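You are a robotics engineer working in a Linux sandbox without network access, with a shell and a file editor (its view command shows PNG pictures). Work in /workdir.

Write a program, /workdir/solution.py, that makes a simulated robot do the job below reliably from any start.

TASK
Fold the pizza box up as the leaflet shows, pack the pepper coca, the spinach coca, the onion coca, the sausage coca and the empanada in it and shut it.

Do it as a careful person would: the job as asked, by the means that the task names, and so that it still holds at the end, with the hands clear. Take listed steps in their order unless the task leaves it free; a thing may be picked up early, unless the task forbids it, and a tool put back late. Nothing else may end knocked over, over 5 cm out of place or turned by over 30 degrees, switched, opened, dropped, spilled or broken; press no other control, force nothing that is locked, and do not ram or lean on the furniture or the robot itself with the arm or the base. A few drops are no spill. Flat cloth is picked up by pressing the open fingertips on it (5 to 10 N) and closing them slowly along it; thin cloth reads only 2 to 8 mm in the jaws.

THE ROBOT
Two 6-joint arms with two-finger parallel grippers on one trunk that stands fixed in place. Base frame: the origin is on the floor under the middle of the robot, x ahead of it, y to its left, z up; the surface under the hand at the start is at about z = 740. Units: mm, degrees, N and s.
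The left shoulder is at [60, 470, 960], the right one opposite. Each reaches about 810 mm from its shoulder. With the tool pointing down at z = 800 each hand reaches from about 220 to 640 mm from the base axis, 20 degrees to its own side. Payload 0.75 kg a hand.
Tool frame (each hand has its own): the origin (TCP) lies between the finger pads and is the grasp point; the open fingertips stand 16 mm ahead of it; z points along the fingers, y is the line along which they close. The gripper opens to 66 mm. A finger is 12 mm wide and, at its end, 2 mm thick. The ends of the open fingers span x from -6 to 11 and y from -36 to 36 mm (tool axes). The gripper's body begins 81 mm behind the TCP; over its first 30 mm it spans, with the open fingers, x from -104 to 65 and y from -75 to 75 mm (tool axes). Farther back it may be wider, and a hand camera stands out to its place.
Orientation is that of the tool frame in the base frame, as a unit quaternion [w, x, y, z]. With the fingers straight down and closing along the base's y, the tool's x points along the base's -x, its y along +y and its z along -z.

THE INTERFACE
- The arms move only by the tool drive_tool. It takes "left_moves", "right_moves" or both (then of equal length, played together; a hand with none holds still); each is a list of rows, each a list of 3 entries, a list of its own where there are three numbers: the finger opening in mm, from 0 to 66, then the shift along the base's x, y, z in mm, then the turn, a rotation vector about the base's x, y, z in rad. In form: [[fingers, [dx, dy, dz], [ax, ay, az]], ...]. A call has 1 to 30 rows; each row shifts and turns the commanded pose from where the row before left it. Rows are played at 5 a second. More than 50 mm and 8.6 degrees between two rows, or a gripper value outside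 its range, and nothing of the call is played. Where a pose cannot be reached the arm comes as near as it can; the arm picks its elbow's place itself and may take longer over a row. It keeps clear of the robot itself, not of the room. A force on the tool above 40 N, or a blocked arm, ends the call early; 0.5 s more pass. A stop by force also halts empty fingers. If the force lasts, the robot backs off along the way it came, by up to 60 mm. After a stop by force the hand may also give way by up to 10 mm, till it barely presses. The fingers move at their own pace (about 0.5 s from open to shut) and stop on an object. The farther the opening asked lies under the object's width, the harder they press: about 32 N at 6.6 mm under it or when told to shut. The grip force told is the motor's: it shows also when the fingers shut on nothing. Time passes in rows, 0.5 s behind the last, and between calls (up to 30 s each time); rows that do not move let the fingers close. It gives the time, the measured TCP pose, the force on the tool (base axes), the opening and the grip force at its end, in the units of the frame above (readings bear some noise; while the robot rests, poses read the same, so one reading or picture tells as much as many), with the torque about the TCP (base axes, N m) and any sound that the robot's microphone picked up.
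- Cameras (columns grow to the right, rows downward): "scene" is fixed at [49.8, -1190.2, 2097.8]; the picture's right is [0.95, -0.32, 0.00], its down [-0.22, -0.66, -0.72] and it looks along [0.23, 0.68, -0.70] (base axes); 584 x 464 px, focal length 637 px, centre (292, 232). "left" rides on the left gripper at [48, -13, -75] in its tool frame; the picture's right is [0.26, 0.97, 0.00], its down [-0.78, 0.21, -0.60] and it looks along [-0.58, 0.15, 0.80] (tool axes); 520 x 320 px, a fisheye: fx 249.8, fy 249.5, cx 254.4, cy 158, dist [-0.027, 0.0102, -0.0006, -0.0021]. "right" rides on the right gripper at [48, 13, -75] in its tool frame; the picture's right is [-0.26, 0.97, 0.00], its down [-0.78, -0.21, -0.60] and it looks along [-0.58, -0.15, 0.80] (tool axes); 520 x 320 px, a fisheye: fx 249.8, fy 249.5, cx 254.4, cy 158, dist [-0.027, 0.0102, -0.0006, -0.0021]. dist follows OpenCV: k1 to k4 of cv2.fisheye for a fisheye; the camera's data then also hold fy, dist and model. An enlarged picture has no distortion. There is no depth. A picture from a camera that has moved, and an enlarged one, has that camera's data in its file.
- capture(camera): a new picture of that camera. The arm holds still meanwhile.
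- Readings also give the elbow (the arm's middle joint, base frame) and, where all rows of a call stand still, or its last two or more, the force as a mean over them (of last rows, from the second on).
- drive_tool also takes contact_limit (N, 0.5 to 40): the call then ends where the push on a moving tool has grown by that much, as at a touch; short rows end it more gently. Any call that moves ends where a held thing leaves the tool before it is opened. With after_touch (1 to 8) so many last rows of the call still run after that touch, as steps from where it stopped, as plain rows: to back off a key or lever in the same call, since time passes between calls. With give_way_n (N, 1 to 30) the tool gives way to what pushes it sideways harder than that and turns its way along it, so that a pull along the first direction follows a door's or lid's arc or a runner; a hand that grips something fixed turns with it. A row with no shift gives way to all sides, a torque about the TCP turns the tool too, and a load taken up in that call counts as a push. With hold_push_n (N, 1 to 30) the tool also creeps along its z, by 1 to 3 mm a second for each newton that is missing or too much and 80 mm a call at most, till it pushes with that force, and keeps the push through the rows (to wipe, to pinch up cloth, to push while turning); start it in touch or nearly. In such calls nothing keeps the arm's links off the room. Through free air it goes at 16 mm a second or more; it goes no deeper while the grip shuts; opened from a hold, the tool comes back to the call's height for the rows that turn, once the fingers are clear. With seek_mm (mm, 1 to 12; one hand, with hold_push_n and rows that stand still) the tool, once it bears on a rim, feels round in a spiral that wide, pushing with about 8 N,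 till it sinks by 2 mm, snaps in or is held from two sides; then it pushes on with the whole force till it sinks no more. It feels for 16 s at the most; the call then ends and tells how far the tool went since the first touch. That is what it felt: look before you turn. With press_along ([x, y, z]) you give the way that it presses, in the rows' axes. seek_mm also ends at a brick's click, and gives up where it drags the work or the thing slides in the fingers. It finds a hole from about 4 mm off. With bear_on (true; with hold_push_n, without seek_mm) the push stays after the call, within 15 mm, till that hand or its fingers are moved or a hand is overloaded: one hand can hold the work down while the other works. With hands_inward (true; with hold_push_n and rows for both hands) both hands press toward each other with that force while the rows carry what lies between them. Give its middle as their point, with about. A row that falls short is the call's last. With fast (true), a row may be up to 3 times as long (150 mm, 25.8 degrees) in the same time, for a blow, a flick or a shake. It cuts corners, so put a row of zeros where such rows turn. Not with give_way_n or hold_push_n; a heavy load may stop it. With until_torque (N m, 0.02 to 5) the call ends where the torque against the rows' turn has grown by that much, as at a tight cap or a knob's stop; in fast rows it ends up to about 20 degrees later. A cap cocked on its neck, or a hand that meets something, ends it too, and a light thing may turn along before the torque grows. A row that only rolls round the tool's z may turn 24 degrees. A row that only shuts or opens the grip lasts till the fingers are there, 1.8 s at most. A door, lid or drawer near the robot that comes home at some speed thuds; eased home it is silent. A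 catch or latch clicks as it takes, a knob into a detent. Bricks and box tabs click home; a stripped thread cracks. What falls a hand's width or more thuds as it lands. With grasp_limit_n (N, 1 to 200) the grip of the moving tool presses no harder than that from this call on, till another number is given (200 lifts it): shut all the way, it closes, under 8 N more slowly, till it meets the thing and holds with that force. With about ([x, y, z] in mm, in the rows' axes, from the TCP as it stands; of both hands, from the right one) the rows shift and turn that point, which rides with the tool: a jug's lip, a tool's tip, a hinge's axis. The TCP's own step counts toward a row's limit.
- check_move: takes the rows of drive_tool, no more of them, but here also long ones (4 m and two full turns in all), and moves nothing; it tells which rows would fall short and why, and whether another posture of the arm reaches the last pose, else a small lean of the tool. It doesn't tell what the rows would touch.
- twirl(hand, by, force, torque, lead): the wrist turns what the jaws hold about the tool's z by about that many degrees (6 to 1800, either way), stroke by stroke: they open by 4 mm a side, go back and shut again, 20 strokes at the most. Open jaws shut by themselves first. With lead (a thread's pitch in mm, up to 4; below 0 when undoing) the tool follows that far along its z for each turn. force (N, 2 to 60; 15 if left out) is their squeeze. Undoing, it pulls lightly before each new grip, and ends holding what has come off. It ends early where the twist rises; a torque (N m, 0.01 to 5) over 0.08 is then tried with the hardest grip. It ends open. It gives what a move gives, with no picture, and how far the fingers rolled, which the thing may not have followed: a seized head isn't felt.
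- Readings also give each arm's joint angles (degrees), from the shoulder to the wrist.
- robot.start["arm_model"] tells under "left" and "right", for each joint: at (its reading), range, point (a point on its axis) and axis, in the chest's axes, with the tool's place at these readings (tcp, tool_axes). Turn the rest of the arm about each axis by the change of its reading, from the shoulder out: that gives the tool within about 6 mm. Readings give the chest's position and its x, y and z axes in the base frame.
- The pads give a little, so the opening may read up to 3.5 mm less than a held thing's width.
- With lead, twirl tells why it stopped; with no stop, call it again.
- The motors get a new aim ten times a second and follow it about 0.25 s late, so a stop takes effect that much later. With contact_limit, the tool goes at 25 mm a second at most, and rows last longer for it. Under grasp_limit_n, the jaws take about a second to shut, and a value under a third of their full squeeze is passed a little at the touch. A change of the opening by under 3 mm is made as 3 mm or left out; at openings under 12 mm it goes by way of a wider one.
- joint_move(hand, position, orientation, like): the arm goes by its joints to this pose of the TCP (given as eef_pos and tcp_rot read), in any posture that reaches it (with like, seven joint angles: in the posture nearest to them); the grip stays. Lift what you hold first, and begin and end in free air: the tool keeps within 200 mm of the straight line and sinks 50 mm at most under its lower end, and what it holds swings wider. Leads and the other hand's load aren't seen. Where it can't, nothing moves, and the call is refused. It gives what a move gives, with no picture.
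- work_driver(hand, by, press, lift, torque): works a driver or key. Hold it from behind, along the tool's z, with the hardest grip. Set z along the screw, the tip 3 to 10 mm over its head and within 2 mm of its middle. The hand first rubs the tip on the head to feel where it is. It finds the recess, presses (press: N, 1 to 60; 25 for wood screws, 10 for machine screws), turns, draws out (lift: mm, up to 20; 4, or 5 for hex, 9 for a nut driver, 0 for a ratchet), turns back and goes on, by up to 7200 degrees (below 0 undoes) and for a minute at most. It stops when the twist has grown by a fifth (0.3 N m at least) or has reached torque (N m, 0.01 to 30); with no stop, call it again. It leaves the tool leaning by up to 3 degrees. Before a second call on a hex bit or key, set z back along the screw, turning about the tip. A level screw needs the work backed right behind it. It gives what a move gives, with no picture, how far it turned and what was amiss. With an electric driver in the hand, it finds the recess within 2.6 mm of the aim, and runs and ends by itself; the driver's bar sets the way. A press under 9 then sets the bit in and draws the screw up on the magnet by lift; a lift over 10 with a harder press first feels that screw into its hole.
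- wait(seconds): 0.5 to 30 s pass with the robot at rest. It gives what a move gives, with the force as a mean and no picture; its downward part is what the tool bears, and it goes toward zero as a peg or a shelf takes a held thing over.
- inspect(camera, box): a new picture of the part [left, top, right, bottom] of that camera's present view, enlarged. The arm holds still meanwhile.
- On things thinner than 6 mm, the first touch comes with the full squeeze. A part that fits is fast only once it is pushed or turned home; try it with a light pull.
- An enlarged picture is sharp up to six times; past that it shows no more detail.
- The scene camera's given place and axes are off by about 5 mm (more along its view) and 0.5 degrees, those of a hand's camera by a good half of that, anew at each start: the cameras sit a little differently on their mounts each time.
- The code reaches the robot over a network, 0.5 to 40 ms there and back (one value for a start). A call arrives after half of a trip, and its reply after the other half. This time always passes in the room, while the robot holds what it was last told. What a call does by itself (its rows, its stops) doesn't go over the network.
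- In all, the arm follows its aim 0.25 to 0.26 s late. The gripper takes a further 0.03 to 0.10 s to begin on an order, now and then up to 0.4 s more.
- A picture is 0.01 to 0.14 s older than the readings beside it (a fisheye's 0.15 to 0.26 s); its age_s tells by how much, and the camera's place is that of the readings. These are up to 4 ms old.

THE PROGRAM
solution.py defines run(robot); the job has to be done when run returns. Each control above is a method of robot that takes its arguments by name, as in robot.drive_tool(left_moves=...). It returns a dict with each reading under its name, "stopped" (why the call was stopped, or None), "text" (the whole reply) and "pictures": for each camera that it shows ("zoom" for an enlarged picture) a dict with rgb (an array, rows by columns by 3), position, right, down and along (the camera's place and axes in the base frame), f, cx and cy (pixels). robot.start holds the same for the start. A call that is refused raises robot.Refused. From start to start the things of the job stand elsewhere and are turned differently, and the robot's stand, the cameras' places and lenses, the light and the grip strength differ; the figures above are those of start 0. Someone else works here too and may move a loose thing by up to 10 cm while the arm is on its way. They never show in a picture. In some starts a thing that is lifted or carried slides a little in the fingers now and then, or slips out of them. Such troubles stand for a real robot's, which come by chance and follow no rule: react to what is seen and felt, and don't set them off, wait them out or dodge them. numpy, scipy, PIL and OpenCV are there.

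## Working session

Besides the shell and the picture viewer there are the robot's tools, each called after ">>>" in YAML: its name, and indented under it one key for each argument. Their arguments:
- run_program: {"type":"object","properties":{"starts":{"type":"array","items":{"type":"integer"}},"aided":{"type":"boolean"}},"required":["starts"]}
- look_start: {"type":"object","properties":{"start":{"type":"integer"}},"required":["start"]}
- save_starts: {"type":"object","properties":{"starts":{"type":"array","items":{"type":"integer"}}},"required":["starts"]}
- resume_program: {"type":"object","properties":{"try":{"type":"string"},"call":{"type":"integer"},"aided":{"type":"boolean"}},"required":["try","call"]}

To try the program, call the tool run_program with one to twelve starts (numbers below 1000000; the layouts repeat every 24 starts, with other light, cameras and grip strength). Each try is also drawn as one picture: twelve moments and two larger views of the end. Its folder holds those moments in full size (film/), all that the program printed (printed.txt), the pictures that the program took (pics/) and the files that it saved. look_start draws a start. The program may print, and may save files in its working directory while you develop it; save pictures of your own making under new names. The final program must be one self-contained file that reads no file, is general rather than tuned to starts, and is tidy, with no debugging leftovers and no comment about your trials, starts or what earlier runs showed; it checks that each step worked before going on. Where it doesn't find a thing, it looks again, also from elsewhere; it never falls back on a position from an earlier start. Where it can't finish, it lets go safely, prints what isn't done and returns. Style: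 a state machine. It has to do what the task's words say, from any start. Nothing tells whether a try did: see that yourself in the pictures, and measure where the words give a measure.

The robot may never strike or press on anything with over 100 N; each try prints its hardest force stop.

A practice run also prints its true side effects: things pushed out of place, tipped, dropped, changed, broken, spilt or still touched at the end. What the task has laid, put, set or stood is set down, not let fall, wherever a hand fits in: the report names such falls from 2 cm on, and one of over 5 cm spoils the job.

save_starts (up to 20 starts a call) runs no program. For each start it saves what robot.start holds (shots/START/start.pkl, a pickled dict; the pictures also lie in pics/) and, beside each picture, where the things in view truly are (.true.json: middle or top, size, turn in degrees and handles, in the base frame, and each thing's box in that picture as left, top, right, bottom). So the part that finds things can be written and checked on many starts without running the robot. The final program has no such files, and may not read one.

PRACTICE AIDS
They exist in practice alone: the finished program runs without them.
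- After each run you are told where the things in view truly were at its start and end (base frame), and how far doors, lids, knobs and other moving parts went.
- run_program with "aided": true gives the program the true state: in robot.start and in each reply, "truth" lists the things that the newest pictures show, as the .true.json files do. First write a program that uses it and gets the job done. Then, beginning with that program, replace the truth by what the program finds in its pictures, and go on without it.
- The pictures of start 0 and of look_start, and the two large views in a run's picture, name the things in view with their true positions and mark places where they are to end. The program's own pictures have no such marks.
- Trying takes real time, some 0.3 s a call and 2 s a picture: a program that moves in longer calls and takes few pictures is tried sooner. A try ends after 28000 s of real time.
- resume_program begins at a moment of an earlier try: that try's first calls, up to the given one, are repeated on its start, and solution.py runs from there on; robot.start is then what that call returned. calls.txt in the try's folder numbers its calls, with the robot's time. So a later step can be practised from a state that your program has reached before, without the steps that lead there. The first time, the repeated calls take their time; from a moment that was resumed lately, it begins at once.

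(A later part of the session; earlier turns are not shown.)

```bash
cd /workdir; cat dev/lib2.py
```

```text
import numpy as np, cv2
from scipy.spatial.transform import Rotation as Rot
from scipy import ndimage as ndi
np.set_printoptions(precision=1, suppress=True, linewidth=200)
def rv(v): return cv2.Rodrigues(np.asarray(v,float))[0]
def logR(R): return Rot.from_matrix(R).as_rotvec()
def unit(v): v=np.asarray(v,float); return v/(np.linalg.norm(v)+1e-12)
def rad(a): return np.radians(a)
X,Y,Z=np.eye(3); DOWN=np.diag([-1.,1,-1])
def frame(z,y):
    z=unit(z); y=np.asarray(y,float); y=unit(y-z*(y@z)); return np.c_[np.cross(y,z),y,z]
def lean(d,a): return unit(d)*np.sin(rad(a))-Z*np.cos(rad(a))
SH={'left':np.array([60,470,960.]),'right':np.array([60,-470,960.])}
def other(h): return 'left' if h=='right' else 'right'
def outward(h,P): d=np.array(P)-SH[h]; d[2]=0; return unit(d)
def natural(h,P,a):
    d=outward(h,P); return frame(lean(d,a),np.cross(Z,d))
def tipto(P,R,y=0.,x=2.5): return np.asarray(P,float)-R@np.array([x,y,16.])
FRIC=rad(np.array([.1,.68,.3,.2,.28,.2])); STIFF=np.degrees(np.array([.9,5,4,.2,1.3,.18]))*1000
def diff(a,b): return np.r_[a[0]-b[0],logR(a[1]@b[1].T)]
def plus(a,d): return a[0]+d[:3],rv(d[3:])@a[1]
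def mul(a,b): return a[0]+a[1]@b[0],a[1]@b[1]
def inv(a): return -a[1].T@a[0],a[1].T
class Kin:
    def __init__(s,m,chest=(0,0,960.)):
        k=[0,1,3,4,5,6]
        s.at=np.array(m['at'])[k]; s.rng=np.array(m['range'])[k]; s.pt=np.array(m['point'])[k]+chest
        s.ax=np.array([unit(m['axis'][i]) for i in k]); s.p0=np.array(m['tcp'])+chest
        u,_,vt=np.linalg.svd(np.array(m['tool_axes']).T); s.R0=u@vt
        s.sh=np.array([60,470*np.sign(s.pt[0][1]),960.]); s.sign=np.ones(6); J=s.fk(np.zeros(6))[2][3:]; s.sign=np.sign(J[1]+J[2])
    def fk(s,q):
        R=np.eye(3); t=np.zeros(3); P=[];A=[]
        for i in range(6):
            P.append(R@s.pt[i]+t); A.append(R@s.ax[i])
            Ri=rv(s.ax[i]*rad(q[i]-s.at[i]))
            t=t+R@(s.pt[i]-Ri@s.pt[i]); R=R@Ri
        p=R@s.p0+t; A=np.array(A)
        return p,R@s.R0,np.r_[np.cross(A,p-np.array(P)).T,A.T]
    def solve(s,p,R,q0=None):
        "joint angles for a pose, and how far the wrist is beyond reach"
        w=p-199.7*R[:,2]-s.sh; r=np.hypot(w[0],w[1]); c=(r*r+w[2]**2-305.86**2-9e4)/(600*305.86); d=np.arccos(np.clip(c,-1,1))
        yaw=np.arctan2(w[1],w[0]); up=np.arctan2(r,w[2])-np.arctan2(300*np.sin(d),305.86+300*np.cos(d))
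        M=(rv(Z*yaw)@rv(Y*(up+d))).T@R; a,b,e=np.arctan2(M[1,2],M[0,2]),np.arccos(np.clip(M[2,2],-1,1)),np.arctan2(M[2,1],-M[2,0])
        q=np.degrees([yaw,up-.1961,d+.1961,a,b,e])*s.sign
        if q0 is not None:
            Q=np.array([q,q*[1,1,1,1,-1,1]+[0,0,0,180,0,180]]); Q=q0+(Q-q0+180)%360-180; q=Q[abs(Q-q0).sum(1).argmin()]
        return q,max(0,np.hypot(r,w[2])-605.8)
    def ik(s,p,R,q0,it=0):
        q,e=s.solve(p,R,np.array(q0,float)); return q,e+np.maximum(np.maximum(s.rng[:,0]-q,q-s.rng[:,1]),0).sum()*4,s.fk(q)[2]
    def shift(s,pose,q,dq): return mul(pose,mul(inv(s.fk(q)[:2]),s.fk(q+dq)[:2]))
# ---- cameras
def cam_pose(p):
    u,_,vt=np.linalg.svd(np.c_[p['right'],p['down'],p['along']]); return np.array(p['position'],float),u@vt
def project(p,X):
    if p.get('model')=='fisheye':
        r=np.hypot(X[...,0],X[...,1])+1e-9; t=np.arctan2(r,X[...,2]); k=p['dist']; t2=t*t
        s=t*(1+t2*(k[0]+t2*(k[1]+t2*(k[2]+t2*k[3]))))/r
        return np.stack([p['f']*X[...,0]*s+p['cx'],p['fy']*X[...,1]*s+p['cy']],-1)-0.5
    z=np.maximum(X[...,2],1e-3)
    return np.stack([p['f']*X[...,0]/z+p['cx'],p['f']*X[...,1]/z+p['cy']],-1)-0.5
def rays(p,px):
    px=np.asarray(px,float)+0.5; x=(px[...,0]-p['cx'])/p['f']; y=(px[...,1]-p['cy'])/p.get('fy',p['f'])
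    if p.get('model')=='fisheye':
        d=np.hypot(x,y)+1e-9; t=d.copy(); k=p['dist']
        for _ in range(8): t2=t*t; t=d/(1+t2*(k[0]+t2*(k[1]+t2*(k[2]+t2*k[3]))))
        return np.stack([x/d*np.sin(t),y/d*np.sin(t),np.cos(t)],-1)
    v=np.stack([x,y,np.ones_like(x)],-1); return v/np.linalg.norm(v,axis=-1,keepdims=True)
def sample(im,px): return ndi.map_coordinates(im,[px[...,1],px[...,0]],order=1,mode='nearest')
HALF=[(0,-199.8),(38.5,-199.8),(38.5,-202.4),(71.5,-202.4),(71.5,-199.8),(95,-199.8),(98,-149.2),(98,-142.7),(104.5,-142.7),(104.5,-146.8),(141,-146.8),(150.9,-127),(150.9,-88.2),(152.7,-88.2),(152.7,88.2),(150.9,88.2),(150.9,127),(141,146.8),(104.5,146.8),(104.5,142.7),(97,142.7),(97,149),(108,152),(116,159),(124,169),(132,182),(139,196),(139,292.5),(97,308),(97,315.6),(92,315.6),(80,357.6),(0,357.6)]
def outline(): h=np.array(HALF,float); return np.r_[h,h[-2:0:-1]*[-1,1]]
def sdf(poly,res=0.5,ext=(-260,260,-320,480)):
    W=int((ext[1]-ext[0])/res); H=int((ext[3]-ext[2])/res); m=np.zeros((H*2,W*2),np.uint8)
    cv2.fillPoly(m,[np.round(((poly-[ext[0],ext[2]])/res*2-.5)*16).astype(np.int32)],255,shift=4)
    d=(cv2.distanceTransform(255-m,cv2.DIST_L2,5)-cv2.distanceTransform(m,cv2.DIST_L2,5))*res/2+res/4
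    d=cv2.resize(d,(W,H),interpolation=cv2.INTER_AREA); gy,gx=np.gradient(cv2.GaussianBlur(d,(0,0),1),res)
    return lambda P:[sample(a,(P[:,:2]-[ext[0],ext[2]])/res-.5) for a in (d,gx,gy)]
def card_edges(rgb):
    im=cv2.GaussianBlur(rgb.astype(np.float32),(0,0),0.8)+4; B=im[...,2]; red=np.log(im[...,0]/B)
    gx=cv2.Sobel(B,cv2.CV_32F,1,0)/8; gy=cv2.Sobel(B,cv2.CV_32F,0,1)/8; m=np.hypot(gx,gy)
    ys,xs=np.nonzero((m>4)&(m>0.07*B)); P=np.c_[xs,ys].astype(float); n=-np.c_[gx[ys,xs],gy[ys,xs]]/m[ys,xs,None]
    at=lambda a,t: sample(a,P+n*t)
    a,b,c=at(m,-1),at(m,0),at(m,1); ok=(b>=a)&(b>c); P,n,a,b,c=P[ok],n[ok],a[ok],b[ok],c[ok]
    P+=n*(0.5*(a-c)/(a-2*b+c))[:,None]
    ok=(at(red,6)-at(red,-3)>0.35)&(at(B,-3)>1.5*at(B,5))&(at(red,-3)<0.35)&(at(B,-3)>45)
    return P[ok],n[ok]
def finger_lines(w):
    "points on the fingertips' silhouettes, a step along each line, and a point inside the finger"
    A=np.array([7.7,w/2,16]); B=np.array([-2.6,w/2,16]); P=[];T=[]
    for a,b,n in ((A+Y,A+Y+np.array([.2,.46,-1])*18,8),(A,B,6),(B,B+np.array([-.32,.09,-1])*25,8)):
        for t in np.linspace(.2,.85,n): P.append(a+(b-a)*t); T.append(unit(b-a))
    P=np.array(P); T=np.array(T); I=np.tile([2.5,w/2+2,6],(len(P),1)); m=[1,-1,1]
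    return np.r_[P,P*m],np.r_[T,T*m],np.r_[I,I*m]
class Est:
    "joint offsets (deg) and camera mount (mm, deg) of each arm, and the box's place (mm, deg)"
    def __init__(s):
        s.x=np.zeros(27); s.P=np.diag(np.array(([1.2,1,1,2.5,2,1.5]+[3]*3+[.3]*3)*2+[300,300,90.])**2); s.f=sdf(outline())
    def o(s,h): return 0 if h=='left' else 12
    def box(s,x=None): x=s.x if x is None else x; return np.array([x[24],x[25],740.]),rv(Z*rad(x[26]))
    def loosen(s,mm,deg): s.P[24:,24:]+=np.diag([mm,mm,deg])**2
    def setbox(s,b,mm,deg): s.x[24:]=b; s.P[24:]=0; s.P[:,24:]=0; s.loosen(mm,deg)
    def mount(s,a,p,x):
        m=mul(inv(a.read()),cam_pose(p)); d=x[s.o(a.h)+6:][:6]; return plus(m,np.r_[d[:3],rad(d[3:])])
    def cam(s,a,p,x=None):
        x=s.x if x is None else x
        return mul(inv(s.box(x)),mul(a.kin.shift(a.read(),a.q(),x[s.o(a.h):][:6]),s.mount(a,p,x)))
    def jac(s,f,idx):
        c=f(s.x); G=np.zeros((6,len(s.x)))
        for i in idx: x=s.x.copy(); x[i]+=.05; G[:,i]=diff(f(x),c)/.05
        return c,G
    def update(s,G,N,d,H):
        "d, H: the posterior mean of a pose offset and the measurement's information"
        S=G@s.P@G.T+N; K=s.P@G.T@np.linalg.inv(S); s.x=s.x+K@d
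        s.P=s.P-K@(S-np.linalg.inv(np.linalg.inv(S)+H))@K.T
    def fingers(s,a,p):
        o=s.o(a.h); c0,G=s.jac(lambda x:s.mount(a,p,x),range(o+6,o+12)); N=np.diag([.25]*3+[.001]*3)**2; L=np.linalg.inv(G@s.P@G.T+N)
        P,T,I=finger_lines(a.g.r[a.h+'_width']); im=cv2.GaussianBlur(p['rgb'].astype(np.float32).max(2),(0,0),.7); d=np.zeros(6)
        def at(d):
            c=plus(c0,d); px=project(p,(P-c[0])@c[1]); t=project(p,(P+T-c[0])@c[1])-px; n=np.c_[t[:,1],-t[:,0]]; n/=np.linalg.norm(n,axis=1)[:,None]
            return px,n*np.sign(((px-project(p,(I-c[0])@c[1]))*n).sum(1))[:,None]
        if s.P[o+6,o+6]>2:
            best=-1e9; sh=np.stack(np.meshgrid(np.arange(-26,27),np.arange(-26,27)),-1).reshape(-1,1,2); lg=np.log(im+10)
            for dr in (-7.5,-5,-2.5,0,2.5,5,7.5):
                e=np.r_[c0[1][:,2]*dr,0,0,0]; px,n=at(e); sc=np.clip(sample(lg,px+sh+n*1.5)-sample(lg,px+sh-n*1.5),-.5,.6).sum(1)
                if sc.max()>best: best=sc.max(); k=sh[sc.argmax(),0]; d=e-np.r_[c0[1][:,:2]@k*(105-dr)/p['f'],0,0,0]
        for r in (4,3,2,2):
            px,n=at(d); ts=np.arange(-r-1,r+1.1,.5); prof=sample(im,px[:,None]+n[:,None]*ts[:,None]); gr=prof[:,2:]-prof[:,:-2]
            k=gr[:,1:-1].argmax(1)+1; i=np.arange(len(px)); u,v,w=gr[i,k-1],gr[i,k],gr[i,k+1]; e=ts[k+1]+np.clip(.25*(u-w)/np.minimum(u-2*v+w,-1e-6),-.5,.5)
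            J=np.stack([((at(d+h)[0]-px)*n).sum(1)/h.sum() for h in np.diag([.1]*3+[.001]*3)],1); W=(v>10)/(1+(e/(r/3))**2)**2/.6**2
            H=J.T@(J*W[:,None]); d=d+np.linalg.solve(H+L,J.T@(W*e)-L@d)
        good=((v>10)&(abs(e)<1)).sum()
        if good>24: s.update(G,N,d,H)
        return good
    def blank(s,a,p,keep=None):
        o=s.o(a.h); c0,G=s.jac(lambda x:s.cam(a,p,x),[*range(o,o+12),24,25,26]); N=np.diag([.5]*3+[.002]*3)**2; L=np.linalg.inv(G@s.P@G.T+N)
        P,n=card_edges(p['rgb']); r1=rays(p,P); r2=rays(p,P+n); d=np.zeros(6)
        for sc in (20,12,8,5,3,2,1.5,1,1):
            for _ in range(3):
                c,R=plus(c0,d); w=r1@R.T; wz=np.minimum(w[:,2],-1e-3); t=(3-c[2])/wz; Q=c+w*t[:,None]
                w2=r2@R.T; M=(c+w2*((3-c[2])/np.minimum(w2[:,2],-1e-3))[:,None]-Q)[:,:2]
                e,gx,gy=s.f(Q); g=np.c_[gx,gy]; dot=(M*g).sum(1); g3=np.c_[g,-(g*w[:,:2]).sum(1)/wz]
                J=np.c_[g3,np.cross(w*t[:,None],g3)]; sig=np.maximum(abs(dot),t/p['f']); ok=(dot>0.3*np.linalg.norm(M,axis=1))&(wz<-0.15)
                if keep: ok&=keep(Q)
                r=e/sig; W=ok/(1+(r/sc)**2)**2/sig**2/(5*max(1,sc)); H=J.T@(J*W[:,None]); d-=np.linalg.solve(H+L,J.T@(W*e)+L@d)
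        inl=(ok&(abs(r)<1.5)).sum()
        if inl>100: s.update(G,N,d,H)
        return inl,len(P),d
# ---- motion
class Arm:
    frozen=None
    def __init__(s,g,h,model):
        s.g=g; s.h=h; s.kin=Kin(model); s.cmd=s.read(); s.des=s.read(); s.lag=np.zeros(6); s.bias=np.zeros(6); s.force=np.zeros(3)
        w=g.r[h+'_width']; s.w=66. if w>60 else (0. if w<2 else w)
    def read(s):
        r=s.g.r; q=r[s.h+'_tcp_rot']; return np.array(r[s.h+'_eef_pos'],float), Rot.from_quat([q[1],q[2],q[3],q[0]]).as_matrix()
    def dq(s): return s.g.e.x[s.g.e.o(s.h):][:6]
    def pose(s): return s.kin.shift(s.read(),s.q(),s.dq())
    def q(s): return np.array(s.g.r[s.h+'_joint angles'])[[0,1,3,4,5,6]]
    def F(s): return np.array(s.g.r[s.h+'_contact_force'])
    def plan(s,way,step,turn):
        "way: tuples (p,R,w,force) of the true tool pose; returns list of (row,state)"
        dq=s.dq(); q,_,J=s.kin.ik(*s.des,s.q()); des=s.kin.shift(s.des,q,dq); q=q+dq
        cmd=s.cmd; lag=s.lag.copy(); w=s.w; F=s.force; out=[]
        for wp in way:
            wp=list(wp)+[None]*(4-len(wp))
            tgt=(des[0] if wp[0] is None else np.array(wp[0],float), des[1] if wp[1] is None else wp[1]); w=w if wp[2] is None else wp[2]
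            F1=F if wp[3] is None else np.array(wp[3],float)
            d=diff(tgt,des); n=max(1,int(np.ceil(max(np.linalg.norm(d[:3])/step,np.degrees(np.linalg.norm(d[3:]))/turn,np.linalg.norm(F1-F)/5)-1e-6)))
            for i in range(1,n+1):
                x=plus(des,d*i/n); q1,_,J=s.kin.ik(*x,q,8); Fi=F+(F1-F)*i/n
                lag=np.clip(lag+(q1-q)/0.06,-1,1) if s.frozen is None else s.frozen; q=q1; x=s.kin.shift(x,q,-dq)
                tau=J.T@np.r_[Fi,np.cross(x[1][:,2]*16,Fi)]
                c=plus(x,s.bias+J@(FRIC*lag+tau/STIFF)); dd=diff(c,cmd)
                m=int(np.ceil(max(np.linalg.norm(dd[:3])/49,np.degrees(np.linalg.norm(dd[3:]))/8.5,1e-6)))
                for k in range(m):
                    cmd=plus(cmd,dd/m); out.append(([float(w),(dd[:3]/m).tolist(),(dd[3:]/m).tolist()],(cmd,x,lag,w,Fi)))
            des=tgt; F=F1
        return out
    def push(s):
        J=s.kin.fk(s.q())[2]; return s.F()+np.linalg.solve(J.T,STIFF*FRIC*s.lag)[:3]
    def freeze(s,p0,p1):
        "fix the friction feed-forward for a move in contact"
        q0=s.kin.ik(*p0[:2],s.q())[0]; s.frozen=np.clip((s.kin.ik(*p1[:2],q0)[0]-q0)/1.,-1,1)*.85
    def route(s,p,R,w=None,over=0):
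        "waypoints to a pose that turn the joints the way their ranges allow"
        p0,R0=s.aim(); q0=s.kin.solve(p0,R0,s.q())[0]; q1=s.kin.solve(p,R)[0]; n=int(abs(q1-q0).max()/20)+1; z=max(p0[2],p[2],over); way=[(np.r_[p0[:2],z],None,w)] if z>p0[2]+3 else []
        return way+[(np.r_[(p0+(p-p0)*k/n)[:2],z],s.kin.fk(q0+(q1-q0)*k/n)[1],w) for k in range(1,n+1)]+[(p,R,w)]
    def aim(s): return s.kin.shift(s.des,s.q(),s.dq())
    def miss(s): r=s.read(); return s.des[0]-r[0]+(s.des[1]-r[1])[:,2]*16
    def needed(s,n=3,gain=.8,cap=14):
        "the push that would make up for what the fingertip lags behind its aim (n=2: level only)"
        J=s.kin.fk(s.q())[2]; J=J[:3]+np.cross(J[3:].T,s.read()[1][:,2]*16).T; C=(J/STIFF)@J.T; F=s.force.copy()
        F[:n]+=gain*np.linalg.solve(C[:n,:n]+.15*np.eye(n),s.miss()[:n]); F[:n]*=min(1,cap/max(np.linalg.norm(F[:n]),1e-6)); return F
    def learn(s):
        m=s.read(); J=s.kin.fk(s.q())[2]
        s.bias=diff(s.cmd,m)-J@(FRIC*s.lag); s.des=m
        if np.linalg.norm(s.bias[3:])>rad(6): print('resync',s.h,s.bias[:3],np.degrees(s.bias[3:])); s.bias=np.zeros(6); s.cmd=plus(m,J@(FRIC*s.lag))
LOG=[]; PICS=[]; MARKS={}; RESUME=None
def done():
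    import pickle; pickle.dump((LOG,PICS),open('log.pkl','wb')); pickle.dump(MARKS,open('marks.pkl','wb')); print(' '*1600)
class Abort(Exception): pass
HOME=np.array([392,15,178.])
def run(robot):
    try: main(Rig(robot),robot)
    except Abort: pass
    finally: done()
class Rig:
    strict=True; mute=()
    def __init__(s,robot):
        s.robot=robot; s.r=robot.start; s.T={}; s.n=0; s.note(s.r); s.e=Est()
        s.m={}; s.skip=None
        if s.r.get('time',0)>0.5:
            import pickle; MARKS.update(pickle.load(open(f'/workdir/runs/{RESUME[0]}/marks.pkl','rb'))); k=MARKS[RESUME[1]]; s.skip=RESUME[1]
            s.model,s.scene,s.n,s.e.x,s.e.P,s.m,s.r=k['g']; s.T={**k['T'],**s.T}; s.box()
        else: s.model=s.r['arm_model']; s.scene=s.r['pictures']['scene']
        s.a={h:Arm(s,h,s.model[h]) for h in SH}; s.L=s.a['left']; s.R=s.a['right']
        if s.skip:
            for h in SH: s.a[h].__dict__.update(k[h])
    def stages(s,*L):
        import copy
        for name,f in L:
            if s.skip:
                if s.skip==name: s.skip=None
                continue
            f(); s.ang('== '+name)
            MARKS[name]=copy.deepcopy({'g':(s.model,s.scene,s.n,s.e.x,s.e.P,s.m,{k:v for k,v in s.r.items() if k!='pictures'}),'T':s.T,**{h:{k:v for k,v in s.a[h].__dict__.items() if k not in('g','kin')} for h in SH}})
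    def note(s,r):
        if 'left_eef_pos' in r: s.r=r
        for t in r.get('truth',[]) or []: s.T[t['name'].replace('pizza box ','')]=t
        s.fresh={t['name'].replace('pizza box ','') for t in r.get('truth',[]) or []}
        return r
    def go(s,left=None,right=None,step=30,turn=6,free=False,late=False,**kw):
        pl={h:s.a[h].plan(w,step,turn) for h,w in (('left',left),('right',right)) if w}
        for h,v in pl.items():
            if late: v.append(([v[-1][0][0],[0,0,0],[0,0,0]],v[-1][1])); ws=[s.a[h].w]+[x[0][0] for x in v]; v[:]=[([float(w),*x[0][1:]],x[1][:3]+(w,x[1][4])) for x,w in zip(v,ws)]
        n=max(map(len,pl.values()))
        for h,v in pl.items(): v+=[([v[-1][0][0],[0,0,0],[0,0,0]],v[-1][1])]*(n-len(v))
        i=0; again=0
        while i<n:
            r=s.note(s.robot.drive_tool(**{h+'_moves':[x[0] for x in v[i:i+30]] for h,v in pl.items()},**kw)); s.n+=1
            bad=False
            snd=[l for l in r['text'].split('\n') if 'sound' in l or 'click' in l or 'heard' in l]
            if snd: print('SOUND',s.n,snd)
            if r['stopped'] and 'held thing left' in r['stopped'] and again<3:
                again+=1; i+=int(r['stopped'].split('row ')[1].split()[0])-1; m=1
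                for h,v in pl.items(): dd=diff(v[i][1][0],s.a[h].read()); m=max(m,int(np.ceil(max(np.linalg.norm(dd[:3])/49,np.degrees(np.linalg.norm(dd[3:]))/8.5))))
                for h,v in pl.items(): dd=diff(v[i][1][0],s.a[h].read())/m; v[i:i+1]=[([v[i][0][0],dd[:3].tolist(),dd[3:].tolist()],v[i][1])]*m
                n+=m-1; print('(left tool)'); continue
            for h,v in pl.items():
                a=s.a[h]; a.cmd,a.des,a.lag,a.w,a.force=v[i:i+30][-1][1]
                short=[r[k] for k in r if k.startswith(h+' hand out')]
                if short: print('!! short',s.n,h,short[0][-60:]); d=diff(a.cmd,a.des); a.des=a.read(); a.cmd=plus(a.des,d)
                if r['stopped']: a.cmd=a.read(); a.des=plus(a.cmd,-a.bias); a.lag=np.zeros(6); a.force=np.zeros(3); a.frozen=None; bad=True; print('!!',s.n,h,r['stopped'][11:70])
            LOG.append(({k:v for k,v in r.items() if k not in('pictures',)},{h:(s.a[h].cmd,s.a[h].des,s.a[h].lag,s.a[h].force) for h in SH}))
            if bad and s.strict: raise Abort()
            if bad: return False
            i+=30
        s.err={h:diff(s.a[h].read(),s.a[h].des) for h in pl}
        if free:
            for h in pl: s.a[h].learn()
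        return True
    def fly(s,h,p,R,w=None,over=0): return s.mv(h,*s.a[h].route(p,R,w,over),free=True,step=45,turn=8)
    def mv(s,h,*way,**kw): return s.go(**{h:list(way)},**kw)
    def ang(s,tag=''):
        short=lambda n:''.join(w[0] for w in n.split()).upper()
        b=s.T['pizza box']
        print(s.n,tag,'box',*map(int,b['centre']),int(b['yaw']),b['tilt'] or '',' '.join(f"{short(n)}={t['now']:.0f}" for n,t in s.T.items() if 'now' in t and abs(t['now'])>1.4 and n in s.fresh and not any(k in n for k in s.mute)))
    def cap(s,cam):
        s.n+=1; p=s.note(s.robot.capture(camera=cam))['pictures'][cam]; PICS.append((cam,p,{k:v for k,v in s.r.items() if k not in('pictures','truth')},dict(s.T),s.e.x.copy())); return p
    def look(s,h,keep=None,say=False):
        p=s.cap(h); a=s.a[h]; k=s.e.fingers(a,p) if a.w>30 else 0; n,m,d=s.e.blank(a,p,keep); s.box()
        if say: print(s.n,'look',h,k,n,m,d[:3],np.degrees(d[3:]))
    def zoom(s,p,size=300):
        c=s.scene; X=np.array(p)-c['position']; z=X@c['along']; x=c['f']*(X@c['right'])/z+c['cx']; y=c['f']*(X@c['down'])/z+c['cy']; r=c['f']*size/z/2
        s.n+=1
        return s.note(s.robot.inspect(camera='scene',box=[int(max(0,x-r)),int(max(0,y-r*.8)),int(min(584,x+r)),int(min(464,y+r*.8))]))['pictures']['zoom']
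    def truebox(s):
        b=s.T['pizza box']; s.e.setbox([*b['centre'][:2],b['yaw']],.5,.3); s.box()
    def box(s): s.C,s.B=s.e.box(); s.U,s.V=s.B[:,0],s.B[:,1]
    def W(s,u,v,z): return s.C+s.B@np.array([u,v,z],float)
    def tip(s,h,side=0):
        p,R=s.a[h].pose(); return s.B.T@(p+R@[2.5,side*s.r[h+'_width']/2,16]-s.C)
    def st(s,h,side=0,tag=''): s.ang(f"{tag} tip{s.tip(h,side)} F{s.B.T@s.a[h].F()}")
    def st2(s,h,tag=''): s.ang(f"{tag} {s.tip(h,1)}{s.tip(h,-1)} w{s.r[h+'_width']:.1f} F{s.B.T@s.a[h].F()}")
PARK={'left':np.array([300,380,960.]),'right':np.array([300,-380,960.])}
def calibrate(g,hands=SH,say=False):
    g.truebox(); g.go(left=[(PARK['left'],DOWN)],right=[(PARK['right'],DOWN)],free=True,step=45)
    for h in hands:
        sg=1 if h=='left' else -1; C=min((g.W(u,v,0) for u in(-40,0,40) for v in range(-100,260,20)),key=lambda P:abs(np.hypot(*(P-SH[h])[:2])-470)+abs(P[0]-380)/3)
        for d,a,roll in (((-20,50,120),0,0),((30,20,110),15,-50),((0,0,90),15,50)):
            P=C+np.array(d)*[1,sg,1]; R=natural(h,P,a)@rv(Z*rad(roll)*sg)
            g.fly(h,P,R,66); g.mv(h,(None,),free=True); g.look(h,say=say)
        g.fly(h,PARK[h],DOWN)
        if say: print(g.e.x[g.e.o(h):][:12],g.e.x[24:])
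def settle(g,h,p,R,w=None,n=2,step=10):
    for _ in range(n): g.mv(h,(p,R,w),step=step,free=True)
def press(g,h,P,R,y=0,force=10,w=None,hover=60):
    T=tipto(P,R,y)
    g.mv(h,(T+Z*hover,R,w),(T+Z*25,),free=True); g.mv(h,(T+Z*6,),step=8,free=True)
    g.mv(h,(T-Z*1,),(None,None,None,-Z*force),step=4)
def release(g,h,up=80):
    a=g.a[h]; g.mv(h,(None,None,None,[0,0,0]),(a.aim()[0]+Z*up,),free=True)
def chisel(d,a,D405):
    R=frame(lean(d,a),d)
    if R[:,0]@D405>0: R=frame(lean(d,a),-np.asarray(d))
    return R,-np.sign(R[2,1])
```

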